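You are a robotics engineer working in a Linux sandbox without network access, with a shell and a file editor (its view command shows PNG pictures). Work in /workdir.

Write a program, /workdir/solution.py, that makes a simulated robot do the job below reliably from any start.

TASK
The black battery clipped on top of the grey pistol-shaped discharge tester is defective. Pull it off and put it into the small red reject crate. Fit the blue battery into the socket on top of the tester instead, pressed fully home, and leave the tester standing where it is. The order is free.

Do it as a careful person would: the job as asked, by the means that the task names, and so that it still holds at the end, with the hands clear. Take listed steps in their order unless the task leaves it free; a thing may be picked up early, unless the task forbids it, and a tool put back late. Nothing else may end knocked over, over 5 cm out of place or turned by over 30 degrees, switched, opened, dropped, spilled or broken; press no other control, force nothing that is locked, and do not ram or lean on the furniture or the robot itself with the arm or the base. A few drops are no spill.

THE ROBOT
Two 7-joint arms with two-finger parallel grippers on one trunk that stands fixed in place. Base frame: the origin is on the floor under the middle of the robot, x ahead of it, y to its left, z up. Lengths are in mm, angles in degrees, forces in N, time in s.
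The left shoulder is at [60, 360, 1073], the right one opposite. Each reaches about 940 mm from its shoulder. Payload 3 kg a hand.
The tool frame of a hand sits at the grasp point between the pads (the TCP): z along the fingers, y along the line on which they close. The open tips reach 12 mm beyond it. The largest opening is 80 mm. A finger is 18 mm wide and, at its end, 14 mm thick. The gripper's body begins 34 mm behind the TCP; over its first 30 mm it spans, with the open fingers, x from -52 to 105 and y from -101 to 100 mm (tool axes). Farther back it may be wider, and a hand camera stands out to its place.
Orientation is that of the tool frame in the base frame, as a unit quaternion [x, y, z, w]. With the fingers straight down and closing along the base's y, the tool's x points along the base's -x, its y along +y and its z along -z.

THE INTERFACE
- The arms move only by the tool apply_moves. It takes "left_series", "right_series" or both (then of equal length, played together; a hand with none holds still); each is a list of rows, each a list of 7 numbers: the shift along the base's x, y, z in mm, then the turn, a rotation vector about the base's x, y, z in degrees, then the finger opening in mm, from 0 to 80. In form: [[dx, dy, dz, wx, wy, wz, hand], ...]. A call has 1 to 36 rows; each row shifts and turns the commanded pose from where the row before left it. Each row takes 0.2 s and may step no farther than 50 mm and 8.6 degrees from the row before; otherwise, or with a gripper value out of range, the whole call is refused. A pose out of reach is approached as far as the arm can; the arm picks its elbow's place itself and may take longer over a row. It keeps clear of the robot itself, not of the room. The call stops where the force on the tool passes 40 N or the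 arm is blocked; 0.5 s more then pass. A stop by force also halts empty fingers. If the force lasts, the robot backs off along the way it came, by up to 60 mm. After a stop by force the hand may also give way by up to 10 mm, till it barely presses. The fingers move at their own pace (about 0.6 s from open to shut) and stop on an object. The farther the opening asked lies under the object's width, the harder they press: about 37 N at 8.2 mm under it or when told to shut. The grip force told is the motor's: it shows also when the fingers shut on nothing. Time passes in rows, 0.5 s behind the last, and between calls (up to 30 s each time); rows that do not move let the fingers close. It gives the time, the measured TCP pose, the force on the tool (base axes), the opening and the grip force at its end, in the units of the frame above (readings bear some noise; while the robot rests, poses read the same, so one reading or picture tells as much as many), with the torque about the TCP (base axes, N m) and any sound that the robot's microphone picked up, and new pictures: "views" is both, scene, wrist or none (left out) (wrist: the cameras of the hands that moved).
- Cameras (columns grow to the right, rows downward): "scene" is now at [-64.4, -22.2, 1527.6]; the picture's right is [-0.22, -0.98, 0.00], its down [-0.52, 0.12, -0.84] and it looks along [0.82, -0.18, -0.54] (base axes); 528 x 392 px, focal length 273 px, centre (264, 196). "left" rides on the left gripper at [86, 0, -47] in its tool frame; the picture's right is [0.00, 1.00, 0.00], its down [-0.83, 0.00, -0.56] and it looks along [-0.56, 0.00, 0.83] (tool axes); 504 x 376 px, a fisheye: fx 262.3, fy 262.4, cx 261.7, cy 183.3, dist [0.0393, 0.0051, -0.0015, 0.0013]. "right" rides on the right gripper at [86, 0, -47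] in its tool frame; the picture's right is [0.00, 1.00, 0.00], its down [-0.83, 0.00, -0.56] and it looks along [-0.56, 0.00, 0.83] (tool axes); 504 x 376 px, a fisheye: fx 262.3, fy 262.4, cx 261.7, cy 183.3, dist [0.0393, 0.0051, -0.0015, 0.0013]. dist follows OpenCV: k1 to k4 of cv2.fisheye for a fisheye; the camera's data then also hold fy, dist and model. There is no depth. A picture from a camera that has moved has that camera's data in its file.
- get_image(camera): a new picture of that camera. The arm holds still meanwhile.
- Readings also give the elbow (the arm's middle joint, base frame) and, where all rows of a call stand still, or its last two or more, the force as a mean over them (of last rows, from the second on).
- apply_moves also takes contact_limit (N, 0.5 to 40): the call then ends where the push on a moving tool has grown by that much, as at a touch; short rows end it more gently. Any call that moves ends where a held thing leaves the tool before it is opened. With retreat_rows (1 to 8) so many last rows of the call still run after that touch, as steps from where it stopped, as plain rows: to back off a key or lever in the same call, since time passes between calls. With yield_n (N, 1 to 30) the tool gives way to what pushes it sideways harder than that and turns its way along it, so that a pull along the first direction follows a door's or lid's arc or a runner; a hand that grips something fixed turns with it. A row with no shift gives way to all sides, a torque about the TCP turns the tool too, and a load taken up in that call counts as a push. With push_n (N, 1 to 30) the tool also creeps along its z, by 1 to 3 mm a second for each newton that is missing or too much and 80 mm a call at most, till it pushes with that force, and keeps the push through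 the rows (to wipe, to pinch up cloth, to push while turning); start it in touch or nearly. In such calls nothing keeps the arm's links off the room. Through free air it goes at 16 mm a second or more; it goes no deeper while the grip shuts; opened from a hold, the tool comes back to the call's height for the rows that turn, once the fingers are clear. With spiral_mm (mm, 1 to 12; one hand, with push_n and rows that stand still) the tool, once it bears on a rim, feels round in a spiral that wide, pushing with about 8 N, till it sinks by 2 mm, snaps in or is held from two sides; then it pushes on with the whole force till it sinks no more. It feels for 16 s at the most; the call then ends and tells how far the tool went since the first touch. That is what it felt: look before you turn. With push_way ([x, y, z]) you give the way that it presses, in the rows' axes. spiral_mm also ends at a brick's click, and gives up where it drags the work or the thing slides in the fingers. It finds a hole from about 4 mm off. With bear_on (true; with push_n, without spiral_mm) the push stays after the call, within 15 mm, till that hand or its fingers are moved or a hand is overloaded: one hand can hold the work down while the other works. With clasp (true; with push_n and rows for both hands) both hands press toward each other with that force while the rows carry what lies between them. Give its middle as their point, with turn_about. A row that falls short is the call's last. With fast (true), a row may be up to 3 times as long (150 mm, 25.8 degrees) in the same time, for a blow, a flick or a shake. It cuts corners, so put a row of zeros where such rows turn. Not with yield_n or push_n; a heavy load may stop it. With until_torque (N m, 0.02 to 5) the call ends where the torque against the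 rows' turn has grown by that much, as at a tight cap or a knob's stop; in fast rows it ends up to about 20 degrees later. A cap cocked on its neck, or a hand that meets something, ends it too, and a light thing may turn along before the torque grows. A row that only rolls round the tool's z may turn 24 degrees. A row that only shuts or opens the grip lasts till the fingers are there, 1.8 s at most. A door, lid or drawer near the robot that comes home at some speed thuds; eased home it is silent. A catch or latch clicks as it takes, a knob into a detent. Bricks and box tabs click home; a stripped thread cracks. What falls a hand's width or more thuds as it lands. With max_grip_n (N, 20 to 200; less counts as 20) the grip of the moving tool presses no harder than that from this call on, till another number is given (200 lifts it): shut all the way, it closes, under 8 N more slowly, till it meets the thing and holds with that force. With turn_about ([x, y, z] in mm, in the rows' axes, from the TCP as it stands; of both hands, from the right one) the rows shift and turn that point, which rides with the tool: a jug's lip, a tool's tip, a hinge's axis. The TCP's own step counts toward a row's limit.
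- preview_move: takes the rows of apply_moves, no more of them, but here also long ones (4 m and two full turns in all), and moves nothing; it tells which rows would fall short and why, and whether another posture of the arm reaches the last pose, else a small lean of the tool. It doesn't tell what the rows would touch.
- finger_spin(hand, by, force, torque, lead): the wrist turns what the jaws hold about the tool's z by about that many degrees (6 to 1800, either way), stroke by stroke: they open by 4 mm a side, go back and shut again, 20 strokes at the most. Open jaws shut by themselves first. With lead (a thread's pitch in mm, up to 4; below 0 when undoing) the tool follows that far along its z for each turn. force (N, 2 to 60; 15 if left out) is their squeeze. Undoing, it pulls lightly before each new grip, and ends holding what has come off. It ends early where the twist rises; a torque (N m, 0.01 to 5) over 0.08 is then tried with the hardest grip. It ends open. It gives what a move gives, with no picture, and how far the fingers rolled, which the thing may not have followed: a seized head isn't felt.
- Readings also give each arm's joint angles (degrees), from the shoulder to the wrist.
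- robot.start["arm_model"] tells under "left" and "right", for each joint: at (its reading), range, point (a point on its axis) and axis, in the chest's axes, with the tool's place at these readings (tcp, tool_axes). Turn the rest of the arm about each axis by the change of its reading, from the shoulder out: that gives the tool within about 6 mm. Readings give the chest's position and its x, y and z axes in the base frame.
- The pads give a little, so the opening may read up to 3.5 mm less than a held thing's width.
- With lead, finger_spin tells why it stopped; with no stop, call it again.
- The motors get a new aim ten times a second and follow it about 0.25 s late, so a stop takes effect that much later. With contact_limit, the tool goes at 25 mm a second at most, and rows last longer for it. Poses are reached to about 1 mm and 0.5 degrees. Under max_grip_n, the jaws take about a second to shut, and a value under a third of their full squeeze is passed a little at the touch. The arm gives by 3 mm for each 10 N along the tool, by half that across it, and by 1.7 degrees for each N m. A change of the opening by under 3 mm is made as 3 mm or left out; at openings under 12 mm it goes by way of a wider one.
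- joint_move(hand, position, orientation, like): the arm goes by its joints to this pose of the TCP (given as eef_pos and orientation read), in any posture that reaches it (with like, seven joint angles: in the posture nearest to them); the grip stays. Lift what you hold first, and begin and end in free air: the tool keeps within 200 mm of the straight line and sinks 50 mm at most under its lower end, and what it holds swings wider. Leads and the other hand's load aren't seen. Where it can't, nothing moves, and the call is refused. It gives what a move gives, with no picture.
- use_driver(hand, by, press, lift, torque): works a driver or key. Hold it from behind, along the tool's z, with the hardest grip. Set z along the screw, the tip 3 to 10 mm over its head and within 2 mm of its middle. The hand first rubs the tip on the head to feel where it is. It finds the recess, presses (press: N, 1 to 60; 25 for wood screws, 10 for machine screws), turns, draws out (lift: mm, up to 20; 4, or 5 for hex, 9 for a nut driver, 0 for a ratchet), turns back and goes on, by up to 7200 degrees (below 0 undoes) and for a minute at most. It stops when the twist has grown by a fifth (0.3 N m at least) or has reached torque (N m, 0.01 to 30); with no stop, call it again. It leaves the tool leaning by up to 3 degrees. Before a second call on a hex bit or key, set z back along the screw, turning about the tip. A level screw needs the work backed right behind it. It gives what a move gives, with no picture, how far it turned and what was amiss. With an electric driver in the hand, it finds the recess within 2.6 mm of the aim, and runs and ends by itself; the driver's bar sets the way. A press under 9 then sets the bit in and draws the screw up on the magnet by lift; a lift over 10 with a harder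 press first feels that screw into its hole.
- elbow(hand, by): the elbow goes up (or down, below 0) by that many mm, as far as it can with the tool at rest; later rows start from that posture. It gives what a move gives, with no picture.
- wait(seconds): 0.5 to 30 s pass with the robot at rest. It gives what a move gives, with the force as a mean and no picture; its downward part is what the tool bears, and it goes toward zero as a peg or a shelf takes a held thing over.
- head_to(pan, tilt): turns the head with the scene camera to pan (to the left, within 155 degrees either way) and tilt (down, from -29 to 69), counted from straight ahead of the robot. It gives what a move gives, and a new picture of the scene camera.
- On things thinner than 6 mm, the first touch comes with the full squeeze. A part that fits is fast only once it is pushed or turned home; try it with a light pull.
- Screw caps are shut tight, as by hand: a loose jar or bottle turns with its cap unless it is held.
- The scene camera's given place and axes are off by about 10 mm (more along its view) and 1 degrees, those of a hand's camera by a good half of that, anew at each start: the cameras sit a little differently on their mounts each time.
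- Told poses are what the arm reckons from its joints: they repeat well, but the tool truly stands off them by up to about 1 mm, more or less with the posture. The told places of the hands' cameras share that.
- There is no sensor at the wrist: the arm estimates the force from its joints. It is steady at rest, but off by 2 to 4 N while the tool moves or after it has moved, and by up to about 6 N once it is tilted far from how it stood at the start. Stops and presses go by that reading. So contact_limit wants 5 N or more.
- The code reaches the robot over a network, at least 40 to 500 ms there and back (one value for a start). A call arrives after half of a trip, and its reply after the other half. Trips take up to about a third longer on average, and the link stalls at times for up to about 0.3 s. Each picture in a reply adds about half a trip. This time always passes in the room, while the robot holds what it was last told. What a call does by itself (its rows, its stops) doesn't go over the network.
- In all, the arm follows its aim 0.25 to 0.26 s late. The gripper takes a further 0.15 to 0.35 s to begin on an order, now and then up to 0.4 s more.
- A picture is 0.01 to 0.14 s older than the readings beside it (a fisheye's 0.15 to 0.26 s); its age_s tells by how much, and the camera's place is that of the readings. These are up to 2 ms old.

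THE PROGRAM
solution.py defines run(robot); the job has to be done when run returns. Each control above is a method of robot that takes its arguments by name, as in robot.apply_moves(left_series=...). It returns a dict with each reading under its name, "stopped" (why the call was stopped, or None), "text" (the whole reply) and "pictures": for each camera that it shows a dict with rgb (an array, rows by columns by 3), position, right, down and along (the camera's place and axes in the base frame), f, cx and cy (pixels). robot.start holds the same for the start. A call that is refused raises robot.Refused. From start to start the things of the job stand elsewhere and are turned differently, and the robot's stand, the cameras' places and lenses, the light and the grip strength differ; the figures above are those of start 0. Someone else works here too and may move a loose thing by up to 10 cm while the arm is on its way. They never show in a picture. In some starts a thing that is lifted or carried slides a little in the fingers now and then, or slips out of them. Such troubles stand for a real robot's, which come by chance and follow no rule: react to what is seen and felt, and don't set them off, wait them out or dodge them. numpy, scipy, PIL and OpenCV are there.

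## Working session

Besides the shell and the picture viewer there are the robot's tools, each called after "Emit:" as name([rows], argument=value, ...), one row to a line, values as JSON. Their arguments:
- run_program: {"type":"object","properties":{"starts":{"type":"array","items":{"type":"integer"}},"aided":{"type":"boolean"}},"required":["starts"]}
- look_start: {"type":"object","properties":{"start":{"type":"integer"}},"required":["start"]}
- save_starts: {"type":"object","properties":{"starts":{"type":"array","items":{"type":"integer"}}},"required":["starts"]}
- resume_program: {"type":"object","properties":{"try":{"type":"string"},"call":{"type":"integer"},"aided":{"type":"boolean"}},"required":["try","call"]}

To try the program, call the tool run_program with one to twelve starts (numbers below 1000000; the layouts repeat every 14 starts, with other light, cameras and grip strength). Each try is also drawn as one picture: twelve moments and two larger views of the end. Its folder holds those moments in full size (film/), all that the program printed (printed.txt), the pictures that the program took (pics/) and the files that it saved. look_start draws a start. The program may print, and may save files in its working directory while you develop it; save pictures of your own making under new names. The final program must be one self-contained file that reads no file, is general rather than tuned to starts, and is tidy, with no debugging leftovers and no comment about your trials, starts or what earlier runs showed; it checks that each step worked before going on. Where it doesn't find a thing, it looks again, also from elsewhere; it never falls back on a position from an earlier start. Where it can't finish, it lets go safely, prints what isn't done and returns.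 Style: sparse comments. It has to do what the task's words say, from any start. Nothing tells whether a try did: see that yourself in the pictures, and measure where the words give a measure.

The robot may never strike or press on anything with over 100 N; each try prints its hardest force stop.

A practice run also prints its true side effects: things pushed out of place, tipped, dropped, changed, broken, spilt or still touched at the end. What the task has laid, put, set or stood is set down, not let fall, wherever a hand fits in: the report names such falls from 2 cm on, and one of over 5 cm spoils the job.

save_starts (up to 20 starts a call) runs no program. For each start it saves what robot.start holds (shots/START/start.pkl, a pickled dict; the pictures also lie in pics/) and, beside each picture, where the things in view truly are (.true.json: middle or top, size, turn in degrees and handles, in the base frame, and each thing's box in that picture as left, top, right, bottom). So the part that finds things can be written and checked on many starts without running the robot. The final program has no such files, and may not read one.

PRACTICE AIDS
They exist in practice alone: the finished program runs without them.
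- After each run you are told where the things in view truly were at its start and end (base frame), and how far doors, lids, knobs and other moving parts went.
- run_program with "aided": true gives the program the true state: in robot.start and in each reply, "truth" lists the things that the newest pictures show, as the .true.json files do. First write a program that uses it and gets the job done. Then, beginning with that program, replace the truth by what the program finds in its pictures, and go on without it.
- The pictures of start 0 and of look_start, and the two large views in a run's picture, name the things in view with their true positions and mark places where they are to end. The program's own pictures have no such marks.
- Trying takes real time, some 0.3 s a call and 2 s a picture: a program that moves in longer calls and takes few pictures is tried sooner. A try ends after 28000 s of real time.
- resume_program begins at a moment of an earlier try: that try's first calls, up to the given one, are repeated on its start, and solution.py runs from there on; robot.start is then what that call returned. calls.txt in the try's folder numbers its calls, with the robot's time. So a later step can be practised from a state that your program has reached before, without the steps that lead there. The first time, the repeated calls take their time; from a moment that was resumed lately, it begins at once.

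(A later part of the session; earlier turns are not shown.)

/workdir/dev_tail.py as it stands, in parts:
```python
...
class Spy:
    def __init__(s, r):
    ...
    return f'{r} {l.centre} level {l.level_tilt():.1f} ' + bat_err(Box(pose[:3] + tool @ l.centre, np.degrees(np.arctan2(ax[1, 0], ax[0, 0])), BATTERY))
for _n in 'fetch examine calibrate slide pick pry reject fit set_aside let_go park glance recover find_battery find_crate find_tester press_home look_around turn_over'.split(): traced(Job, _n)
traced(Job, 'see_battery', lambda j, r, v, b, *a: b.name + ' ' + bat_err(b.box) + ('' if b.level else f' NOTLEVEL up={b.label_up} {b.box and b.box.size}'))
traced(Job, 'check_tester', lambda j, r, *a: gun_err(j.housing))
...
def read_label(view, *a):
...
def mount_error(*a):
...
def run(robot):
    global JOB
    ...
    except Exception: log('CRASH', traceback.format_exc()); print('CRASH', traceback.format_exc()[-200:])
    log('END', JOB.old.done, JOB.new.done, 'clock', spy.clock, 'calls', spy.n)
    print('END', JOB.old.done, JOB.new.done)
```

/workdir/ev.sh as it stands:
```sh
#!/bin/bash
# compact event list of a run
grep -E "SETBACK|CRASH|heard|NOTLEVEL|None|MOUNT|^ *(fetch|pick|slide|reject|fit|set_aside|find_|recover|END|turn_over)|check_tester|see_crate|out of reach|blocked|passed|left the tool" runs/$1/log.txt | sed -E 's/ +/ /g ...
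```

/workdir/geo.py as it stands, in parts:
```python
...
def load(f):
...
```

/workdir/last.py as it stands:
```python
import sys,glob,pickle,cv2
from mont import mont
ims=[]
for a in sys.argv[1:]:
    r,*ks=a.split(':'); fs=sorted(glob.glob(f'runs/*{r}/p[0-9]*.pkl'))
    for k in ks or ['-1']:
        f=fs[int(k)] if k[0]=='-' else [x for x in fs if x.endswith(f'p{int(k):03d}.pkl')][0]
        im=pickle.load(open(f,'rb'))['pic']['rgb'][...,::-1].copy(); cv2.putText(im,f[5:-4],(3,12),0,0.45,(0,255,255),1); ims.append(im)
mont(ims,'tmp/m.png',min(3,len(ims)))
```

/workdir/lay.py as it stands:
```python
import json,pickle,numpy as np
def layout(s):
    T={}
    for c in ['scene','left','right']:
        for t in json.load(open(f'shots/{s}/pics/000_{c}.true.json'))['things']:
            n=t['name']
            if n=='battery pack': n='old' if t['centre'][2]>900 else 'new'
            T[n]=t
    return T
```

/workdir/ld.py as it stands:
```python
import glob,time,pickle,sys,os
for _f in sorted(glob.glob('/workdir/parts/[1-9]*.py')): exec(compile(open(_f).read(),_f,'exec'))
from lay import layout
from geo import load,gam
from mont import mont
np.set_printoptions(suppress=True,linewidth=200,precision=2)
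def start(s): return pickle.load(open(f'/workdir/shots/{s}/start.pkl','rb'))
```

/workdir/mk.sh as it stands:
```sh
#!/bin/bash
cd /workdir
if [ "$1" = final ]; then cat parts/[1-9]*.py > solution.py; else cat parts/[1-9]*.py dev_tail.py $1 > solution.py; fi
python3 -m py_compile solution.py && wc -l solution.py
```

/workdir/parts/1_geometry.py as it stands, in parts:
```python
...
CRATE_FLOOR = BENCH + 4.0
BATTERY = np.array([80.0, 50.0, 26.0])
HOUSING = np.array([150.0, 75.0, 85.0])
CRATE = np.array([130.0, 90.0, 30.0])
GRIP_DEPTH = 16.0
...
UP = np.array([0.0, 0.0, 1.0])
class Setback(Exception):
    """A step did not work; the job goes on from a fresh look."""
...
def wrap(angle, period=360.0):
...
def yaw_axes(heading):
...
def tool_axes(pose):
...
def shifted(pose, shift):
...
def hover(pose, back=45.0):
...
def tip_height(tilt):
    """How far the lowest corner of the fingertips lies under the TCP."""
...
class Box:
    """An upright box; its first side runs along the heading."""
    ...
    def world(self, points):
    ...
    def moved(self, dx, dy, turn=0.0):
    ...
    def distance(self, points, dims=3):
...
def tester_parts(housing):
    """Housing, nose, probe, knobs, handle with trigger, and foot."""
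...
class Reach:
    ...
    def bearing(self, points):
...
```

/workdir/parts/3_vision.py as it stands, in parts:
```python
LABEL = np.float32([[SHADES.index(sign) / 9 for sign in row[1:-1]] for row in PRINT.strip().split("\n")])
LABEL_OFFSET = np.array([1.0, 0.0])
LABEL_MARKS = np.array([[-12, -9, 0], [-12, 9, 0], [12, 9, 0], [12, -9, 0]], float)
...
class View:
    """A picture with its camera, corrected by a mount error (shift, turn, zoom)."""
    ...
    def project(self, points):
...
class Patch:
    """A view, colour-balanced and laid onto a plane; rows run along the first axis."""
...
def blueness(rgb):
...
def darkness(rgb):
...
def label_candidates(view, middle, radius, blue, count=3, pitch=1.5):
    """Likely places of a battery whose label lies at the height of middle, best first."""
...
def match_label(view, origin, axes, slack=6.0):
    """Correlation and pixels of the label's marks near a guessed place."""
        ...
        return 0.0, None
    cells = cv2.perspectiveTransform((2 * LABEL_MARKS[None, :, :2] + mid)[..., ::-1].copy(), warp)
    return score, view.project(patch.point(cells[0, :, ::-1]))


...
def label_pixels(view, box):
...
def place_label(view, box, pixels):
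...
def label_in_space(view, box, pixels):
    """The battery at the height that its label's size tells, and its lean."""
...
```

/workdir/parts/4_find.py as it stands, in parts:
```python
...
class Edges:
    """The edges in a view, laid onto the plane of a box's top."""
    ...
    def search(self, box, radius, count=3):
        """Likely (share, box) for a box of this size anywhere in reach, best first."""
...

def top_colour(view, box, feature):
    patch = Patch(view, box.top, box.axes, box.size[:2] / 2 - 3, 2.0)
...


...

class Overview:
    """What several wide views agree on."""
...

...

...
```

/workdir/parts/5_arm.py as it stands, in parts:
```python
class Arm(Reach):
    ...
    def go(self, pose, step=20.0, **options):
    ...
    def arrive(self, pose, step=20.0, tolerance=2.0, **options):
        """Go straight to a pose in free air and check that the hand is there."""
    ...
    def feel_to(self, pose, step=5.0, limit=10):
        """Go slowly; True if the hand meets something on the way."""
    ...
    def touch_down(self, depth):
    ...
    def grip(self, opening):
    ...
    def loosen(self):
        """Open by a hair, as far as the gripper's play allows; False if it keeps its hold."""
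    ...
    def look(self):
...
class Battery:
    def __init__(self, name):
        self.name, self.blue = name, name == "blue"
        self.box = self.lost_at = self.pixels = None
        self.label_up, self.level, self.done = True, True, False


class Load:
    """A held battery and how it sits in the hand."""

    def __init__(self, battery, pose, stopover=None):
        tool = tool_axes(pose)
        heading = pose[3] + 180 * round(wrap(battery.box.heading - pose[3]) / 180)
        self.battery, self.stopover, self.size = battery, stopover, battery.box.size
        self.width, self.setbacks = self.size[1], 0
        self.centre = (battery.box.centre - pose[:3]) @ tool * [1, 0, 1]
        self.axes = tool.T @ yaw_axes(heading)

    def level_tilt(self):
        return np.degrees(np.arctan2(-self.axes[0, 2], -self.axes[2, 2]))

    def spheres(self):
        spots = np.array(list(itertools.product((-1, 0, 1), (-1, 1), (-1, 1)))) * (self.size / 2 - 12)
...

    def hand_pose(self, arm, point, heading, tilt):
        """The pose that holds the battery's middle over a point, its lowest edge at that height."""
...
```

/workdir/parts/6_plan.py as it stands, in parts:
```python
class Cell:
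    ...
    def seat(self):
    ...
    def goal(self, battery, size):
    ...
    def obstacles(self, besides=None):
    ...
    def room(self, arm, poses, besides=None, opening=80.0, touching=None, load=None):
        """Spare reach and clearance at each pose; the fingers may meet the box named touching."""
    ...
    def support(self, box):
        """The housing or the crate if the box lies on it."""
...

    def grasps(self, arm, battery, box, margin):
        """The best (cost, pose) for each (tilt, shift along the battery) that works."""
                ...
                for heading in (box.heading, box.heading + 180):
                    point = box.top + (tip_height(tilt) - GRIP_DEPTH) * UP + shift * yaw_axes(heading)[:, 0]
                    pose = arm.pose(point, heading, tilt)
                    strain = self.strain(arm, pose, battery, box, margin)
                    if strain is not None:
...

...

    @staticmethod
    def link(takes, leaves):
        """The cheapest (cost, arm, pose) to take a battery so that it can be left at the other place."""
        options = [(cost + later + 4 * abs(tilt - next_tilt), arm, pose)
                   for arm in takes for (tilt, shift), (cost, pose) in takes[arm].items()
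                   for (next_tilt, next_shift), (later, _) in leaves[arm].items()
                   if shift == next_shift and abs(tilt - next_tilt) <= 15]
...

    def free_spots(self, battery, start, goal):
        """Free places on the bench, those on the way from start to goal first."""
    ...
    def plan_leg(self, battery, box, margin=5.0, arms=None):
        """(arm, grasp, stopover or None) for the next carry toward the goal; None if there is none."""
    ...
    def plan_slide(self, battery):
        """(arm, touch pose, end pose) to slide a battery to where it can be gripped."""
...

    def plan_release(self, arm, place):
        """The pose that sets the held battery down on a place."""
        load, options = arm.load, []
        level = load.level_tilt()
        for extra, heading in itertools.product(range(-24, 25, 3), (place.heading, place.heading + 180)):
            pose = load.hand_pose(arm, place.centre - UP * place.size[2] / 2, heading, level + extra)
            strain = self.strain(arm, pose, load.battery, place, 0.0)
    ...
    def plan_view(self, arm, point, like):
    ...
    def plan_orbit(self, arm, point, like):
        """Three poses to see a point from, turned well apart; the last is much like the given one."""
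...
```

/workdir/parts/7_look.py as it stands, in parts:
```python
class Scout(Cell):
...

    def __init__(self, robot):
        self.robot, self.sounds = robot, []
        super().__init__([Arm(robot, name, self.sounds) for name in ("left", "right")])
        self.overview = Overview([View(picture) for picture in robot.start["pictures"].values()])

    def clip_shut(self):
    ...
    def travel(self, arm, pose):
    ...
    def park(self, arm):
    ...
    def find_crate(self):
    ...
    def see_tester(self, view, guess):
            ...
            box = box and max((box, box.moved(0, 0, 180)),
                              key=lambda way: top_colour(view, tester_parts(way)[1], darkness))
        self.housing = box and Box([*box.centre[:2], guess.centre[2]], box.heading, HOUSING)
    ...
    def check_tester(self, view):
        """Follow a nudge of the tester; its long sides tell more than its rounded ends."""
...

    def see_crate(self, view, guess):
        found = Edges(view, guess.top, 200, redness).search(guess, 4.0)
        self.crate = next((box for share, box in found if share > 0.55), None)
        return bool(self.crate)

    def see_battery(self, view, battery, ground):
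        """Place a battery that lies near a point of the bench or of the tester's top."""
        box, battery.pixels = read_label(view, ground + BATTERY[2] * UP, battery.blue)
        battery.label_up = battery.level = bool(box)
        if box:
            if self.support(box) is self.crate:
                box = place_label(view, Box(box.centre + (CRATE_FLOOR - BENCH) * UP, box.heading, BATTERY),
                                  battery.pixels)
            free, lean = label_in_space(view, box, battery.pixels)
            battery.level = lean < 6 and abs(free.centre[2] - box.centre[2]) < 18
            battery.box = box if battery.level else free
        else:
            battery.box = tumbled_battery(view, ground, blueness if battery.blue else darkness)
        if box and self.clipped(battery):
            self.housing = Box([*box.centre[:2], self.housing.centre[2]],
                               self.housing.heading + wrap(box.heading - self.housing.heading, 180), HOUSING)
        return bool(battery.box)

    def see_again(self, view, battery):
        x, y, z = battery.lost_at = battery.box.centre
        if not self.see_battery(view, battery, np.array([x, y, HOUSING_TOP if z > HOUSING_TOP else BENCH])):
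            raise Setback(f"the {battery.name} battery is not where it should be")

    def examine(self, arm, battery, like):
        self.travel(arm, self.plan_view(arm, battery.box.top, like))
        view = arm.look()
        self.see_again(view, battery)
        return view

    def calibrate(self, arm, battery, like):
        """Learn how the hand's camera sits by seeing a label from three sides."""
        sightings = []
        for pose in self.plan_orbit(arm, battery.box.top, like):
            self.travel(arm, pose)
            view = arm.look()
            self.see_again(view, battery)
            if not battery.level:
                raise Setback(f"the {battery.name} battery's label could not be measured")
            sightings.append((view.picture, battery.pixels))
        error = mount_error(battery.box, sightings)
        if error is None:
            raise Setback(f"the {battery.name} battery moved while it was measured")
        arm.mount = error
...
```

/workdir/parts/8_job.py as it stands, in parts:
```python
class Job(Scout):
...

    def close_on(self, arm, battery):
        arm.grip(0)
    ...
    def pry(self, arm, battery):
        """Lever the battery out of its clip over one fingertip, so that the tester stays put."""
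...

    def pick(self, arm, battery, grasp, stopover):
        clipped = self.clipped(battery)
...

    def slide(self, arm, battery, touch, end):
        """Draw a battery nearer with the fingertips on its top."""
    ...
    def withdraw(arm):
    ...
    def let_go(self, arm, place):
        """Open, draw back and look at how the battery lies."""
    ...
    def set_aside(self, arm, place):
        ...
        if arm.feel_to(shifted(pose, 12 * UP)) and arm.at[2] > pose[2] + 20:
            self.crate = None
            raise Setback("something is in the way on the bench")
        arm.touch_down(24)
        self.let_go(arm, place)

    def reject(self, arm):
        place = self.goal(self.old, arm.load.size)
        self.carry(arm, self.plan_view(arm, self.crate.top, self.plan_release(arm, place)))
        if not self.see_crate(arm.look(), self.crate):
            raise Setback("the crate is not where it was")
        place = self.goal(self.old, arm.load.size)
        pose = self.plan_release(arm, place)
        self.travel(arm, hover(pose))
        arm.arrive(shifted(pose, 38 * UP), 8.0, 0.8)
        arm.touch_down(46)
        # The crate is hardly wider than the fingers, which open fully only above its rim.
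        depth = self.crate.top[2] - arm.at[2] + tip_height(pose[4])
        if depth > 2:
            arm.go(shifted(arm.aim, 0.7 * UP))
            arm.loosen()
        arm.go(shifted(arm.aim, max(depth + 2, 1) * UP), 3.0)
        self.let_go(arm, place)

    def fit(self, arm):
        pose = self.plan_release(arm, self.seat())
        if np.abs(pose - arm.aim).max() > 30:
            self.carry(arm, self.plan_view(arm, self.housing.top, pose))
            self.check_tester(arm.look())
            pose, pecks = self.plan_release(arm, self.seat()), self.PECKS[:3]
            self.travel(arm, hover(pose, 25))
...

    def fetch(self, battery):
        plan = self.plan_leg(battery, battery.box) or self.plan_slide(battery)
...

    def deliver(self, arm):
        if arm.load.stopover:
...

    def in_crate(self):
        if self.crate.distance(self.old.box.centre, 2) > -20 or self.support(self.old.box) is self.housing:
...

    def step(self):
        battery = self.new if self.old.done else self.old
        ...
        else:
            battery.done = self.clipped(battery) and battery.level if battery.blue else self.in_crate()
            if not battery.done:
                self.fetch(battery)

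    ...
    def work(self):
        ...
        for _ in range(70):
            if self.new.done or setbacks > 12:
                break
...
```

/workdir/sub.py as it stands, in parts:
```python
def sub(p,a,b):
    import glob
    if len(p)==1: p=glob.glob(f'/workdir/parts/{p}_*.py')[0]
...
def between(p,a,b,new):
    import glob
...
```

```bash
cd /workdir && ls runs/015_start7/*.pkl | tr '\n' ' ' | sed 's/runs.015_start7.//g'; python3 last.py 015_start7:-12:-11:-10:-9:-8:-7; grep -B6 -A3 "slipped" runs/015_start[17]/log.txt | cut -c22-150; grep "see_battery black" runs/015_start6/log.txt | cut -c1-90
```

```text
p005.pkl p009.pkl p013.pkl p020.pkl p024.pkl p046.pkl p049.pkl p053.pkl p065.pkl p082.pkl p085.pkl p088.pkl p091.pkl p096.pkl p108.pkl p122.pkl xt-      #100 t172.1 l n3 [724.6 -55.1 830.9] F [ 0.1 -2.  -2.4] g 49.8 
xt-fit left
xt-      #101 t173.5 l n4 [729.1 -49.8 857.9] F [-0.4 -2.1 -2.6] g 49.8 
xt- park right
xt- plan_path ([ 646.  -50. 1110.  -22.   26.    0.] [ 606. -206. 1225.  -13.   26.    0.]) 0.8s
xt-      #102 t176.5 l n16 [687.1 -48.8 984.6] F [ 0.1 -0.2 -0.9] g 23.2 stopped in row 9 (left hand): the held thing left the to
xt:SETBACK the blue battery slipped out of the fingers ['fit']
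xt-recover
xt-      #103 t177.7 l n1 [687.  -49.  985.3] F [ 0.2 -0.7  0. ] g 31.2 
xt-      #104 t179.0 l n1 [687.  -49.  985.3] F [ 0.4 -0.6 -0.1] g 80.0 

xt-      #38 t74.6 l n3 [ 740.3   35.1 1079.3] F [ 0.2  0.6 -2.3] g 49.6 
xt-reject left
xt-      #39 t76.2 l n4 [ 737.7   36.  1107.5] F [ 1.1 -0.1 -2.2] g 49.6 
xt- park right
xt- plan_path ([ 749.  113. 1109.  -13.    4.    0.] [ 809.  357. 1019.  -14.   10.    0.]) 0.8s
xt-      #40 t78.9 l n4 [ 749.8  114.2 1108.6] F [-0.1  0.  -1. ] g 39.8 stopped in row 4 (left hand): the held thing left the to
xt:SETBACK the black battery slipped out of the fingers ['reject']
xt-recover
xt-      #41 t80.6 l n1 [ 749.7  113.8 1108.9] F [-0.1 -0.2 -0.2] g 48.1 
xt-      #42 t82.0 l n1 [ 749.7  113.8 1108.9] F [-0.1 -0.3  0. ] g 80.0 
  see_battery black Box([ 833.1 -174.4 1063. ] 161.6) ERR [-2.8  1.6  0. ] 0.6 tilt 0 0.3s
  see_battery black Box([ 833.6 -169.9 1063. ] 161.3) ERR [-1.8 -2.8  0. ] 0.3 tilt 0 0.3s
  see_battery black Box([ 828.9 -173.9 1063. ] 161.6) ERR [1.4 2.4 0. ] 0.6 tilt 0 0.3s
  see_battery black Box([ 831.5 -172.4 1063. ] 161.3) ERR [-0.6  0.2  0. ] 0.3 tilt 0 0.3s
   see_battery black Box([737.2 -34.4 813. ] 134.8) ERR [-0.4  0.2  0. ] 0.8 tilt 0 0.3s
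  see_battery black Box([736.2 -33.9 813. ] 135.2) ERR [0.7 0.5 0. ] 1.2 tilt 0 0.3s
  see_battery black Box([737.9 -33.  813. ] 135.2) ERR [ 0.1 -1.4  0. ] 1.2 tilt 0 0.3s
  see_battery black Box([736.8 -33.8 813. ] 135.5) ERR [0.3 0.  0. ] 1.5 tilt 0 0.3s
  see_battery black Box([737.3 -34.4 813. ] 135.3) ERR [-0.5  0.1  0. ] 1.3 tilt 0 0.3s
  see_battery black Box([788.3  23.7 813. ] 137.0) ERR [-0.4  0.   0. ] 1.0 tilt 0 0.3s
  see_battery black Box([788.6  23.1 813. ] 136.8) ERR [-1.   0.3  0. ] 0.8 tilt 0 0.3s
   see_battery black Box([698.8 198.4 817. ] 128.5) ERR [-0.4  0.5  0. ] 0.5 tilt 0 0.3s
see_battery black Box([698.6 198.4 817. ] 128.4) ERR [-0.3  0.7  0. ] 0.4 tilt 0 0.3s
```

View /workdir/tmp/m.png

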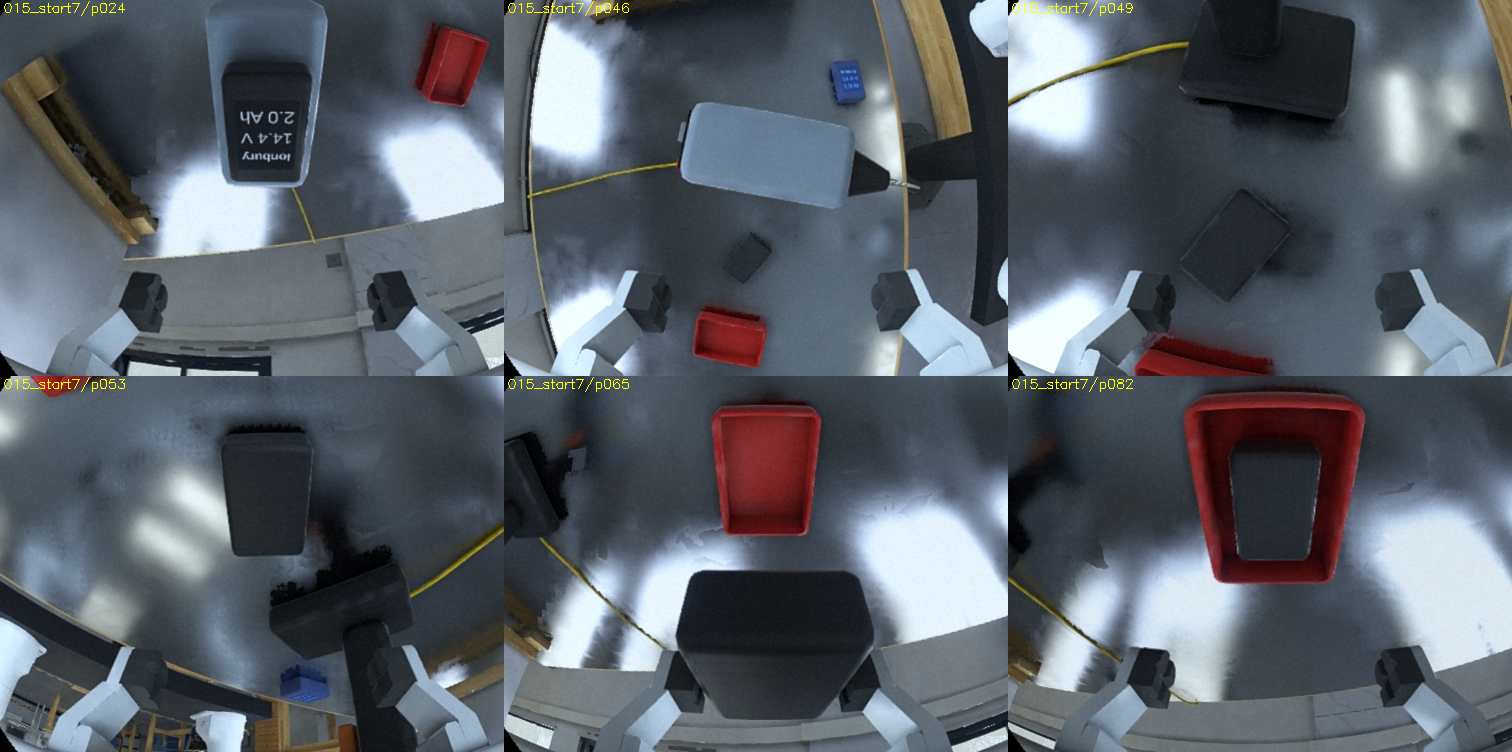

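```bash
cd /workdir && cat > t_tu.py <<'E'
from ld import *
def P(r,n):
    d=pickle.load(open(f'runs/{r}/p{n:03d}.pkl','rb')); return View(d['pic'],d['mounts'].get(d['cam'],np.zeros(7))),d['truth']
if __name__=='__main__':
  for r,n,g in [('015_start7',49,[749,114,800]),('015_start7',53,[781,186,800]),('015_start7',82,[831,350,800]),('015_start7',85,[831,350,800]),('015_start7',88,[831,350,800]),('015_start7',46,[740,36,1050]),('015_start1',69,[834,-121,800])]:
    v,T=P(r,n); g=np.array(g,float); out=[]
    for size in (BATTERY, BATTERY[[0, 2, 1]], BATTERY[[1, 2, 0]]):
        guess = Box(g + UP * size[2] / 2, 0, size)
        for sh,b in Edges(v, guess.top, 150).search(guess, 4.0)[:2]:
            p=Patch(v,b.top,b.axes,b.size[:2]/2-6,2.); out.append(f'{sh:.2f} {b.centre[:2].round()} v{p.rgb.max(-1).mean():.0f} s{p.rgb[...,0].std():.0f}')
    print(n,' | '.join(out))
  v,T=P('015_start7',85)
  for b in label_candidates(v,np.array([831,350,826.]),150,False):
    for w in (b,b.moved(0,0,180)):
        s,px=match_label(v,w.top,w.axes); print(b.centre,s, px is not None and np.abs(label_pixels(v,place_label(v,w,px))-px).max())
E
python3 t_tu.py
```

```text
49 0.72 [781. 186.] v52 s3 | 0.53 [705.  40.] v40 s3 | 0.45 [703.  57.] v40 s3 | 0.36 [660. 106.] v295 s24 | 0.47 [851. 236.] v114 s10 | 0.39 [720.  54.] v41 s3
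53 0.85 [785. 188.] v52 s4 | 0.83 [785. 188.] v52 s4 | 0.52 [722.  75.] v51 s14 | 0.36 [761. 223.] v238 s41 | 0.38 [703. 145.] v172 s12 | 0.35 [707. 148.] v177 s11
82 0.88 [835. 350.] v58 s3 | 0.71 [843. 348.] v59 s6 | 0.50 [858. 345.] v87 s16 | 0.33 [815. 442.] v121 s15 | 0.61 [825. 353.] v74 s18 | 0.57 [813. 357.] v59 s11
85 0.96 [833. 350.] v50 s3 | 0.59 [813. 355.] v58 s20 | 0.53 [832. 348.] v51 s5 | 0.51 [791. 367.] v91 s26 | 0.72 [822. 365.] v50 s3 | 0.27 [928. 227.] v275 s12
88 0.93 [834. 350.] v51 s3 | 0.63 [813. 355.] v52 s10 | 0.50 [870. 348.] v77 s22 | 0.44 [828. 376.] v50 s6 | 0.65 [825. 366.] v51 s3 | 0.47 [815. 368.] v50 s3
46 0.46 [764.  42.] v154 s4 | 0.36 [657.  33.] v172 s81 | 0.44 [630.   1.] v99 s14 | 0.36 [632. -38.] v116 s6 | 0.44 [652.  21.] v95 s13 | 0.44 [776. 154.] v129 s30
69 0.86 [ 831. -119.] v164 s24 | 0.57 [827. -99.] v131 s23 | 0.49 [ 822. -110.] v171 s50 | 0.37 [ 795. -184.] v89 s14 | 0.41 [864. -64.] v302 s35 | 0.39 [864. -63.] v301 s37
[761.25 388.25 813.  ] 0.8427460720724717 32.86475906859201
[761.25 388.25 813.  ] 0.12562336129885238 138.35490294442113
[842.25 407.75 813.  ] 0.9620089901756887 534.6761930443192
[842.25 407.75 813.  ] 0.39384681990895964 52.644476965923275
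[812.25 415.25 813.  ] 0.8649390542224089 32.59104653565831
[812.25 415.25 813.  ] 0.0 False
```

```bash
cd /workdir && python3 - <<'E'
from sub import *
sub('3','''    cells = cv2.perspectiveTransform((2 * LABEL_MARKS[None, :, :2] + mid)[..., ::-1].copy(), warp)
    return score, view.project(patch.point(cells[0, :, ::-1]))
''','''    cells = cv2.perspectiveTransform((2 * LABEL_MARKS[None, :, :2] + mid)[..., ::-1].copy(), warp)[0, :, ::-1]
    if not np.abs((cells - cells.mean(axis=0)) / 2 - LABEL_MARKS[:, :2]).max() < 4:
        return 0.0, None
    return score, view.project(patch.point(cells))
''')
sub('3','LABEL_OFFSET = np.array([1.0, 0.0])','LABEL_OFFSET = np.array([0.7, 0.0])')
between('4','def top_colour','class Overview','''def top_face(view, box):
    patch = Patch(view, box.top, box.axes, box.size[:2] / 2 - 6, 2.0)
    return patch.rgb[patch.seen] if patch.seen.any() else np.full((1, 3), 100.0)


def battery_by_outline(view, ground, blue):
    """A battery that lies near a point, flat or on its side or end."""
    found = []
    for size in (BATTERY, BATTERY[[0, 2, 1]], BATTERY[[2, 1, 0]]):
        guess = Box(ground + UP * size[2] / 2, 0, size)
        for share, box in Edges(view, guess.top, 150).search(guess, 4.0):
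            face = top_face(view, box)
            coloured = blueness(face).mean() > 0.5 if blue else np.median(face.max(axis=1)) < 75
            if share > 0.62 and coloured:
                found.append((share - size[2] / 400, box))
    return max(found, key=first, default=(0, None))[1]


''')
sub('5','''        self.box = self.lost_at = self.pixels = None
''','''        self.box = self.lost_at = self.view = self.pixels = self.fall_toward = None
''')
sub('5','''    def __init__(self, battery, pose, stopover=None):''','''    def __init__(self, battery, pose, stopover=None, tip=0.0):''')
sub('5','''        self.battery, self.stopover, self.size = battery, stopover, battery.box.size
''','''        self.battery, self.stopover, self.size = battery, stopover, battery.box.size
        self.tilt = pose[4] + tip
''')
between('5','    def level_tilt','    def spheres','')
sub('6','''        level = load.level_tilt()
''','')
sub('6','heading, level + extra)','heading, load.tilt + extra)')
sub('6','''        for extra, heading in itertools.product(range(-24, 25, 3), (place.heading, place.heading + 180)):''','''        slack = 24 if place.size[2] < place.size[0] else 9
        for extra, heading in itertools.product(range(-slack, slack + 1, 3), (place.heading, place.heading + 180)):''')
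sub('6','''                    point = box.top + (tip_height(tilt) - GRIP_DEPTH) * UP + shift * yaw_axes(heading)[:, 0]
                    pose = arm.pose(point, heading, tilt)
''','''                    pose = self.grasp_pose(arm, box, heading, tilt, shift)
''')
sub('6','''    def grasps(''','''    @staticmethod
    def grasp_pose(arm, box, heading, tilt, shift):
        point = box.top + (tip_height(tilt) - GRIP_DEPTH) * UP + shift * yaw_axes(heading)[:, 0]
        return arm.pose(point, heading, tilt)

    def grasps(''')
sub('6','''    def plan_release(''','''    def plan_upend(self, battery):
        """(arm, grasp, place, tip) to stand a battery that lies on its back on one end."""
        box, options = battery.box, []
        spots = self.free_spots(battery, box.centre, box.centre)[:40:3]
        for arm, heading, tilt in itertools.product(self.arms, (box.heading, box.heading + 180), (-38, -30, 25, 20)):
            tip = -90 * np.sign(tilt)
            grasp = self.grasp_pose(arm, box, heading, tilt, tip / 4)
            strain = self.strain(arm, grasp, battery, box, 2.0)
            if strain is None:
                continue
            load = Load(battery, grasp, None, tip)
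            for (rank, spot), turn in itertools.product(enumerate(spots), range(0, 360, 30)):
                pose = load.hand_pose(arm, spot, arm.bearing(spot) + turn, tilt + 0.9 * tip)
                place = Box(spot + UP * BATTERY[0] / 2, pose[3], BATTERY[::-1])
                later = self.strain(arm, pose, battery, place, 8.0)
                if later is not None:
                    options.append((strain + later + 3 * rank, arm, grasp, place, tip))
        return min(options, key=first)[1:] if options else None

    def plan_topple(self, battery):
        """(arm, start pose, end pose) to push a standing battery over with the fingertips."""
        box, options = battery.box, []
        thin = box.axes[:, np.argmin(box.size[:2])]
        ways = [way for way in (thin, -thin) if battery.fall_toward is None or way @ battery.fall_toward > 0]
        for arm, way, turn, tilt in itertools.product(self.arms, ways, (0, 90, 180, 270), (0, 20, 35, -20, -40)):
            point = box.top + (tip_height(tilt) - 13) * UP
            ends = np.array([arm.pose(point, box.heading + turn, tilt)] * 2)
            ends[:, :3] += np.outer((-42, box.size[2] / 4), way)
            spare, clear = self.room(arm, np.vstack([ends, hover(ends[0]), hover(ends[1])]), battery, 0.0)
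            space = min(other.distance(box.centre + 50 * way, 2) for other in self.obstacles(battery))
            if spare.min() > 6 and clear.min() > 6:
                options.append((abs(tilt) / 3 + abs(ends[0, 3] - arm.aim[3]) / 10 - min(space, 70), arm, *ends))
        return min(options, key=first)[1:] if options else None

    def plan_release(''')
between('7','    def see_crate','    def see_again','''    def see_crate(self, view, guess):
        found = [box for share, box in Edges(view, guess.top, 200, redness).search(guess, 4.0) if share > 0.55]
        if found:
            self.crate = found[0]
        return bool(found)

    def see_battery(self, view, battery, ground):
        """Place a battery that lies near a point of the bench or of the tester's top."""
        if self.support(Box(ground + UP, 0, BATTERY)) is self.crate:
            ground = np.array([*ground[:2], CRATE_FLOOR])
        box, pixels = read_label(view, ground + BATTERY[2] * UP, battery.blue)
        box = box or battery_by_outline(view, ground, battery.blue)
        battery.box, battery.view, battery.pixels, battery.level = box, view, pixels, True
        if not box:
            return False
        battery.label_up = pixels is not None or box.size[2] == BATTERY[2] and top_face(view, box)[:, 0].std() > 11
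        if pixels is not None:
            free, lean = label_in_space(view, box, pixels)
            if lean > 7 or abs(free.centre[2] - box.centre[2]) > 20:
                battery.box, battery.level = free, False
            elif self.clipped(battery):
                self.housing = Box([*box.centre[:2], self.housing.centre[2]],
                                   self.housing.heading + wrap(box.heading - self.housing.heading, 180), HOUSING)
        return True

''')
sub('7','key=lambda way: top_colour(view, tester_parts(way)[1], darkness))','key=lambda way: darkness(top_face(view, tester_parts(way)[1])).mean())')
between('7','    def examine',None,'''    def examine(self, arm, battery, like):
        self.travel(arm, self.plan_view(arm, battery.box.top, like))
        self.see_again(arm.look(), battery)

    def calibrate(self, arm, battery, like):
        """Learn how the hand's camera sits by seeing a label from three sides."""
        sightings = []
        for pose in self.plan_orbit(arm, battery.box.top, like):
            self.travel(arm, pose)
            self.see_again(arm.look(), battery)
            if battery.pixels is not None:
                sightings.append((battery.view.picture, battery.pixels))
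        if len(sightings) > 1:
            error = mount_error(battery.box, sightings)
            if error is None:
                raise Setback(f"the {battery.name} battery moved while it was measured")
            arm.mount = error
            self.see_again(View(battery.view.picture, error), battery)
''')
between('8','    def pick(','    def slide','''    def pick(self, arm, battery, grasp, stopover, tip=0.0):
        clipped, before = self.clipped(battery), battery.box
        self.travel(arm, hover(grasp, 55))
        if grasp[4] <= 25:
            self.see_again(arm.look(), battery)
            shift, turn = battery.box.centre - before.centre, wrap(battery.box.heading - before.heading, 180)
            if np.linalg.norm(shift) > 6 or abs(turn) > 5:
                raise Setback(f"the {battery.name} battery has been moved")
            grasp = grasp + [*shift, turn, 0, 0]
        arm.grip(battery.box.size[1] + (10 if clipped else 18))
        if arm.feel_to(grasp):
            raise Setback(f"the fingers met something beside the {battery.name} battery")
        arm.arrive(grasp, tolerance=0.8)
        if clipped:
            self.pry(arm, battery)
            arm.arrive(grasp, 5.0)
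        unladen = arm.lift
        self.close_on(arm, battery)
        held = arm.at
        arm.go(shifted(arm.aim, 7 * UP), 3.0)
        if arm.lift < unladen - 9:
            arm.go(held, 3.0)
            raise Setback(f"the {battery.name} battery is caught on something")
        arm.load, battery.box = Load(battery, held, stopover, tip), None

    def topple(self, arm, battery, start, end):
        self.travel(arm, hover(start))
        arm.grip(0)
        if arm.feel_to(start):
            raise Setback(f"the fingers met something beside the {battery.name} battery")
        arm.feel_to(end)
        battery.lost_at, battery.box, battery.fall_toward = battery.box.centre + (end - start)[:3] / 2, None, None
        self.withdraw(arm)

''')
sub('8','''        arm.touch_down(24)
        self.let_go(arm, place)
''','''        arm.touch_down(24)
        if place.size[2] > arm.load.size[2]:
            arm.load.battery.fall_toward = tool_axes(pose) @ arm.load.axes[:, 2]
        self.let_go(arm, place)
''')
between('8','''            raise Setback("the crate is not where it was")
        place''','    def fit','''            self.crate = None
            raise Setback("the crate is not where it was")
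        place = self.goal(self.old, arm.load.size)
        pose = self.plan_release(arm, place)
        self.travel(arm, hover(pose))
        for aside in (0, 2, -2):
            arm.arrive(shifted(pose, place.axes @ [0, aside, 34]), 8.0, 0.8)
            arm.touch_down(42)
            if arm.at[2] < pose[2] + 10:
                break
        if arm.at[2] > pose[2] + 19:
            arm.go(hover(pose), 8.0)
            raise Setback("the black battery does not go into the crate")
        # The crate is hardly wider than the fingers, which open fully only above its rim.
        for _ in range(3):
            down = shifted(arm.at, 0.7 * UP)
            depth = self.crate.top[2] - down[2] + tip_height(pose[4])
            if depth > 2:
                arm.go(down)
                arm.loosen()
            arm.go(shifted(down, max(depth + 2, 0) * UP), 3.0)
            arm.grip(place.size[1] + 16)
            if arm.gap > place.size[1] + 12:
                break
            arm.feel_to(down, 2.0)
            arm.grip(0)
        self.let_go(arm, place)

''')
between('8','    def fetch','    def deliver','''    def plan_action(self, battery, margin, arms=None):
        """(action, arm, first pose, more arguments) for what the battery needs next."""
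        if battery.blue and battery.box.size[2] > BATTERY[2]:
            action, plan = self.topple, self.plan_topple(battery)
        elif battery.blue and not battery.label_up:
            action, plan = self.pick, self.plan_upend(battery)
        else:
            action, plan = self.pick, self.plan_leg(battery, battery.box, margin, arms)
            if arms and not plan:
                return self.plan_action(battery, margin)
        if not plan:
            action, plan = self.slide, self.plan_slide(battery)
        if not plan:
            battery.lost_at, battery.box = battery.box.centre, None
            raise Setback(f"the {battery.name} battery is out of reach")
        return action, *plan

    def fetch(self, battery):
        _, arm, pose, *_ = self.plan_action(battery, 5.0)
        if battery.label_up and battery.level and not arm.mount.any():
            self.calibrate(arm, battery, pose)
        else:
            self.examine(arm, battery, pose)
        if self.support(battery.box) is self.housing and not self.clip_shut():
            self.check_tester(battery.view)
        action, chosen, *plan = self.plan_action(battery, 2.0, [arm])
        if chosen is arm:
            action(arm, battery, *plan)

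''')
between('8','    def in_crate','    def step','''    def in_place(self, battery):
        if battery.blue:
            return self.clipped(battery) and battery.level
        if self.support(battery.box) is not self.crate:
            return False
        self.see_crate(battery.view, self.crate)
        corners = battery.box.world(np.array([[1, 1, 0], [1, -1, 0], [-1, 1, 0], [-1, -1, 0]]) * battery.box.size / 2)
        return battery.level and self.crate.distance(corners, 2).max() < 2

    def confirm(self):
        """With the hands clear, see that both batteries are still in their places."""
        for arm in self.arms:
            self.park(arm)
        self.overview = None
        self.find_crate()
        views = self.overview.views
        inside = Box(self.crate.centre, self.crate.heading, [100, 60, CRATE[2]])
        if not any(np.mean(darkness(top_face(view, inside)) > 0) > 0.2 for view in views):
            self.old.done, self.old.box = False, None
        if not any(blueness(top_face(view, self.seat())).mean() > 0.3 for view in views):
            self.new.done, self.new.box = False, None
        self.confirmed = self.old.done and self.new.done

''')
sub('8','''        else:
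            battery.done = self.clipped(battery) and battery.level if battery.blue else self.in_crate()
''','''        elif battery.done:
            self.confirm()
        else:
            battery.done = self.in_place(battery)
''')
sub('8','if self.new.done or setbacks > 12','if self.confirmed or setbacks > 12')
sub('8','''    def close_on''','''    def __init__(self, robot):
        super().__init__(robot)
        self.confirmed = False

    def close_on''')
sub('dev_tail.py',"turn_over'","topple confirm'")
sub('dev_tail.py',"('' if b.level else","('' if b.level and b.label_up else")
sub('dev_tail.py',"JOB.old.done, JOB.new.done, 'clock'","JOB.old.done, JOB.new.done, JOB.confirmed, 'clock'")
sub('ev.sh','turn_over','topple|confirm')
E
./mk.sh
```

```text
1459 solution.py
```

Emit:
run_program(starts=[0,2,3,4,5,8,9,11,12,13], aided=true)

```text
start 0: the program ran to its end; ended at 200 s after 112 calls; force stops 0; side effects: none; picture: runs/016_start0/film.png
truly, at the start (base frame, mm): contact discharge gun middle [686.0, -192.0, 925.0], turned 86.0 degrees; battery pack middle [640.0, -188.0, 1063.0], turned 86.0 degrees; reject dish middle [856.0, 258.0, 815.0], turned 11.0 degrees; battery pack middle [867.0, 66.0, 813.0], turned 26.0 degrees; discharge gun power switch middle [550.0, -202.0, 981.0], turned to -0.0 degrees (shut 0.0, open 48.0); discharge gun voltage dial middle [555.0, -167.0, 986.0], turned to 0.0 degrees (shut 0.0, open 180.0)
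truly, at the end (base frame, mm): contact discharge gun middle [686.0, -191.0, 925.0], turned 85.0 degrees; battery pack middle [858.0, 258.0, 817.0], turned 102.0 degrees; reject dish middle [856.0, 258.0, 815.0], turned 12.0 degrees; battery pack middle [640.0, -187.0, 1063.0], turned 86.0 degrees; discharge gun power switch middle [549.0, -201.0, 981.0], turned to -0.0 degrees (shut 0.0, open 48.0); discharge gun voltage dial middle [554.0, -166.0, 986.0], turned to 0.0 degrees (shut 0.0, open 180.0)
truly, parts that move: discharge gun power switch turns from 0 (shut) to 48 (open) degrees: -0 at the start, -0 to -0 on the way, -0 at the end; discharge gun voltage dial turns from 0 (shut) to 180 (open) degrees: 0 at the start, 0 to 0 on the way, 0 at the end; contact discharge gun trigger slides from 0 (shut) to 6 (open) mm: -0 at the start, -0 to -0 on the way, -0 at the end
END True True

start 2: the program ran to its end; ended at 170 s after 111 calls; force stops 0; side effects: none; picture: runs/016_start2/film.png
truly, at the start (base frame, mm): contact discharge gun middle [938.0, -263.0, 925.0], turned 64.0 degrees; battery pack middle [896.0, -243.0, 1063.0], turned 64.0 degrees; reject dish middle [591.0, 234.0, 815.0], turned 142.0 degrees; battery pack middle [827.0, -85.0, 813.0], turned 46.0 degrees
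truly, at the end (base frame, mm): contact discharge gun middle [937.0, -262.0, 925.0], turned 64.0 degrees; battery pack middle [590.0, 235.0, 817.0], turned 52.0 degrees; reject dish middle [590.0, 235.0, 815.0], turned 142.0 degrees; battery pack middle [895.0, -242.0, 1063.0], turned 64.0 degrees
truly, parts that move: discharge gun power switch turns from 0 (shut) to 48 (open) degrees: -0 at the start, -0 to -0 on the way, -0 at the end; discharge gun voltage dial turns from 0 (shut) to 180 (open) degrees: 0 at the start, 0 to 0 on the way, 0 at the end; contact discharge gun trigger slides from 0 (shut) to 6 (open) mm: -0 at the start, -0 to -0 on the way, -0 at the end
END True True

start 3: the program ran to its end; ended at 170 s after 113 calls; force stops 0; side effects: none; picture: runs/016_start3/film.png
truly, at the start (base frame, mm): contact discharge gun middle [849.0, -170.0, 925.0], turned 162.0 degrees; battery pack middle [835.0, -214.0, 1063.0], turned 162.0 degrees; reject dish middle [625.0, 306.0, 815.0], turned 56.0 degrees; battery pack middle [723.0, 144.0, 813.0], turned -13.0 degrees; discharge gun voltage dial middle [795.0, -292.0, 986.0], turned to 0.0 degrees (shut 0.0, open 180.0); discharge gun power switch middle [828.0, -305.0, 981.0], turned to -0.0 degrees (shut 0.0, open 48.0)
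truly, at the end (base frame, mm): contact discharge gun middle [849.0, -170.0, 925.0], turned 162.0 degrees; battery pack middle [614.0, 318.0, 817.0], turned 145.0 degrees; reject dish middle [622.0, 308.0, 815.0], turned 57.0 degrees; battery pack middle [835.0, -214.0, 1063.0], turned -18.0 degrees
truly, parts that move: discharge gun voltage dial turns from 0 (shut) to 180 (open) degrees: 0 at the start, 0 to 0 on the way, 0 at the end; discharge gun power switch turns from 0 (shut) to 48 (open) degrees: -0 at the start, -0 to -0 on the way, -0 at the end; contact discharge gun trigger slides from 0 (shut) to 6 (open) mm: -0 at the start, -0 to -0 on the way, -0 at the end
END True True

start 4: the program ran to its end; ended at 181 s after 116 calls; force stops 0; side effects: none; picture: runs/016_start4/film.png
truly, at the start (base frame, mm): contact discharge gun middle [676.0, -307.0, 925.0], turned 50.0 degrees; battery pack middle [640.0, -277.0, 1063.0], turned 50.0 degrees; reject dish middle [630.0, 255.0, 815.0], turned 124.0 degrees; battery pack middle [684.0, -17.0, 813.0], turned -115.0 degrees; discharge gun power switch middle [558.0, -236.0, 981.0], turned to -0.0 degrees (shut 0.0, open 48.0); discharge gun voltage dial middle [582.0, -211.0, 986.0], turned to 0.0 degrees (shut 0.0, open 180.0)
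truly, at the end (base frame, mm): contact discharge gun middle [676.0, -306.0, 925.0], turned 50.0 degrees; battery pack middle [630.0, 254.0, 817.0], turned 33.0 degrees; reject dish middle [630.0, 255.0, 815.0], turned 124.0 degrees; battery pack middle [640.0, -276.0, 1063.0], turned -130.0 degrees; discharge gun power switch middle [558.0, -236.0, 981.0], turned to -0.0 degrees (shut 0.0, open 48.0); discharge gun voltage dial middle [582.0, -210.0, 986.0], turned to 0.0 degrees (shut 0.0, open 180.0)
truly, parts that move: discharge gun power switch turns from 0 (shut) to 48 (open) degrees: -0 at the start, -0 to -0 on the way, -0 at the end; discharge gun voltage dial turns from 0 (shut) to 180 (open) degrees: 0 at the start, 0 to 0 on the way, 0 at the end; contact discharge gun trigger slides from 0 (shut) to 6 (open) mm: -0 at the start, -0 to -0 on the way, -0 at the end
END True True

start 5: the program ran to its end; ended at 188 s after 101 calls; force stops 2, the hardest at 40 N; side effects: none; picture: runs/016_start5/film.png
truly, at the start (base frame, mm): contact discharge gun middle [668.0, -172.0, 925.0], turned -157.0 degrees; battery pack middle [686.0, -215.0, 1063.0], turned -157.0 degrees; reject dish middle [544.0, 348.0, 815.0], turned 164.0 degrees; battery pack middle [842.0, 231.0, 813.0], turned 83.0 degrees; discharge gun voltage dial middle [708.0, -300.0, 986.0], turned to 0.0 degrees (shut 0.0, open 180.0)
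truly, at the end (base frame, mm): contact discharge gun middle [669.0, -173.0, 925.0], turned -157.0 degrees; battery pack middle [544.0, 349.0, 817.0], turned -107.0 degrees; reject dish middle [544.0, 348.0, 815.0], turned 164.0 degrees; battery pack middle [688.0, -216.0, 1063.0], turned 24.0 degrees
truly, parts that move: discharge gun voltage dial turns from 0 (shut) to 180 (open) degrees: 0 at the start, 0 to 0 on the way, 0 at the end
END True True

start 8: the program ran to its end; ended at 272 s after 180 calls; force stops 0; side effects: none; picture: runs/016_start8/film.png
truly, at the start (base frame, mm): contact discharge gun middle [797.0, -142.0, 925.0], turned -85.0 degrees; battery pack middle [843.0, -138.0, 1063.0], turned -85.0 degrees; reject dish middle [591.0, 421.0, 815.0], turned 30.0 degrees; battery pack middle [551.0, 147.0, 813.0], turned 103.0 degrees
truly, at the end (base frame, mm): contact discharge gun middle [796.0, -142.0, 925.0], turned -85.0 degrees; battery pack middle [591.0, 421.0, 817.0], turned -60.0 degrees; reject dish middle [592.0, 420.0, 815.0], turned 30.0 degrees; battery pack middle [843.0, -138.0, 1063.0], turned 95.0 degrees
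truly, parts that move: contact discharge gun trigger slides from 0 (shut) to 6 (open) mm: -0 at the start, -0 to -0 on the way, -0 at the end; discharge gun voltage dial turns from 0 (shut) to 180 (open) degrees: 0 at the start, 0 to 0 on the way, 0 at the end; discharge gun power switch turns from 0 (shut) to 48 (open) degrees: -0 at the start, -0 to -0 on the way, -0 at the end
Setback: the blue battery slipped out of the fingers.
Setback: the blue battery slipped out of the fingers.
END True True

start 9: the program ran to its end; ended at 168 s after 106 calls; force stops 0; side effects: none; picture: runs/016_start9/film.png
truly, at the start (base frame, mm): contact discharge gun middle [706.0, -179.0, 925.0], turned 52.0 degrees; battery pack middle [669.0, -151.0, 1063.0], turned 52.0 degrees; reject dish middle [626.0, 374.0, 815.0], turned -4.0 degrees; battery pack middle [843.0, 23.0, 813.0], turned -158.0 degrees; discharge gun power switch middle [586.0, -114.0, 981.0], turned to -0.0 degrees (shut 0.0, open 48.0); discharge gun voltage dial middle [609.0, -87.0, 986.0], turned to 0.0 degrees (shut 0.0, open 180.0)
truly, at the end (base frame, mm): contact discharge gun middle [705.0, -177.0, 925.0], turned 53.0 degrees; battery pack middle [629.0, 374.0, 817.0], turned 86.0 degrees; reject dish middle [627.0, 375.0, 815.0], turned -4.0 degrees; battery pack middle [668.0, -149.0, 1063.0], turned -128.0 degrees
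truly, parts that move: discharge gun power switch turns from 0 (shut) to 48 (open) degrees: -0 at the start, -0 to -0 on the way, -0 at the end; discharge gun voltage dial turns from 0 (shut) to 180 (open) degrees: 0 at the start, 0 to 0 on the way, 0 at the end; contact discharge gun trigger slides from 0 (shut) to 6 (open) mm: -0 at the start, -0 to -0 on the way, -0 at the end
END True True

start 11: the program ran to its end; ended at 139 s after 89 calls; force stops 0; side effects: none; picture: runs/016_start11/film.png
truly, at the start (base frame, mm): contact discharge gun middle [924.0, -33.0, 925.0], turned 128.0 degrees; battery pack middle [887.0, -61.0, 1063.0], turned 128.0 degrees; reject dish middle [662.0, 206.0, 815.0], turned -161.0 degrees; battery pack middle [616.0, -64.0, 813.0], turned -86.0 degrees; discharge gun voltage dial middle [810.0, -103.0, 986.0], turned to 0.0 degrees (shut 0.0, open 180.0); discharge gun power switch middle [830.0, -132.0, 981.0], turned to -0.0 degrees (shut 0.0, open 48.0)
truly, at the end (base frame, mm): contact discharge gun middle [923.0, -32.0, 925.0], turned 128.0 degrees; battery pack middle [663.0, 206.0, 817.0], turned 109.0 degrees; reject dish middle [662.0, 206.0, 815.0], turned -161.0 degrees; battery pack middle [887.0, -60.0, 1063.0], turned -53.0 degrees
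truly, parts that move: discharge gun voltage dial turns from 0 (shut) to 180 (open) degrees: 0 at the start, 0 to 0 on the way, 0 at the end; discharge gun power switch turns from 0 (shut) to 48 (open) degrees: -0 at the start, -0 to -0 on the way, -0 at the end; contact discharge gun trigger slides from 0 (shut) to 6 (open) mm: -0 at the start, -0 to -0 on the way, -0 at the end
END True True

start 12: the program ran to its end; ended at 159 s after 105 calls; force stops 0; side effects: none; picture: runs/016_start12/film.png
truly, at the start (base frame, mm): contact discharge gun middle [799.0, -176.0, 925.0], turned -20.0 degrees; battery pack middle [815.0, -132.0, 1063.0], turned -20.0 degrees; reject dish middle [615.0, 308.0, 815.0], turned 76.0 degrees; battery pack middle [615.0, -186.0, 813.0], turned 61.0 degrees
truly, at the end (base frame, mm): contact discharge gun middle [800.0, -175.0, 925.0], turned -19.0 degrees; battery pack middle [616.0, 311.0, 817.0], turned -14.0 degrees; reject dish middle [615.0, 307.0, 815.0], turned 76.0 degrees; battery pack middle [815.0, -131.0, 1063.0], turned 161.0 degrees
truly, parts that move: discharge gun power switch turns from 0 (shut) to 48 (open) degrees: -0 at the start, -0 to -0 on the way, -0 at the end; discharge gun voltage dial turns from 0 (shut) to 180 (open) degrees: 0 at the start, 0 to 0 on the way, 0 at the end; contact discharge gun trigger slides from 0 (shut) to 6 (open) mm: -0 at the start, -0 to -0 on the way, -0 at the end
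END True True

start 13: the program ran to its end; ended at 433 s after 239 calls; force stops 0; side effects: none; picture: runs/016_start13/film.png
truly, at the start (base frame, mm): contact discharge gun middle [662.0, -111.0, 925.0], turned -141.0 degrees; battery pack middle [691.0, -147.0, 1063.0], turned -141.0 degrees; reject dish middle [677.0, 443.0, 815.0], turned 108.0 degrees; battery pack middle [506.0, 222.0, 813.0], turned -59.0 degrees; discharge gun voltage dial middle [734.0, -224.0, 986.0], turned to 0.0 degrees (shut 0.0, open 180.0)
truly, at the end (base frame, mm): contact discharge gun middle [663.0, -110.0, 925.0], turned -142.0 degrees; battery pack middle [677.0, 441.0, 817.0], turned -162.0 degrees; reject dish middle [677.0, 443.0, 815.0], turned 108.0 degrees; battery pack middle [506.0, 222.0, 813.0], turned -59.0 degrees
truly, parts that move: discharge gun voltage dial turns from 0 (shut) to 180 (open) degrees: 0 at the start, 0 to 0 on the way, 0 at the end; discharge gun power switch turns from 0 (shut) to 48 (open) degrees: -0 at the start, -0 to -0 on the way, -0 at the end
Setback: the blue battery is not where it should be.
Setback: the blue battery is not where it should be.
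Setback: the blue battery is not where it should be.
Setback: the blue battery is not where it should be.
Setback: the blue battery is not where it should be.
Setback: the blue battery is not where it should be.
Setback: the blue battery is not where it should be.
Setback: the blue battery is not where it should be.
Setback: the blue battery is not where it should be.
Setback: the blue battery is not where it should be.
Setback: the blue battery is not where it should be.
Setback: the blue battery is not where it should be.
Setback: the blue battery is not where it should be.
Not done: the blue battery is not pressed home on the tester.
END True False
```

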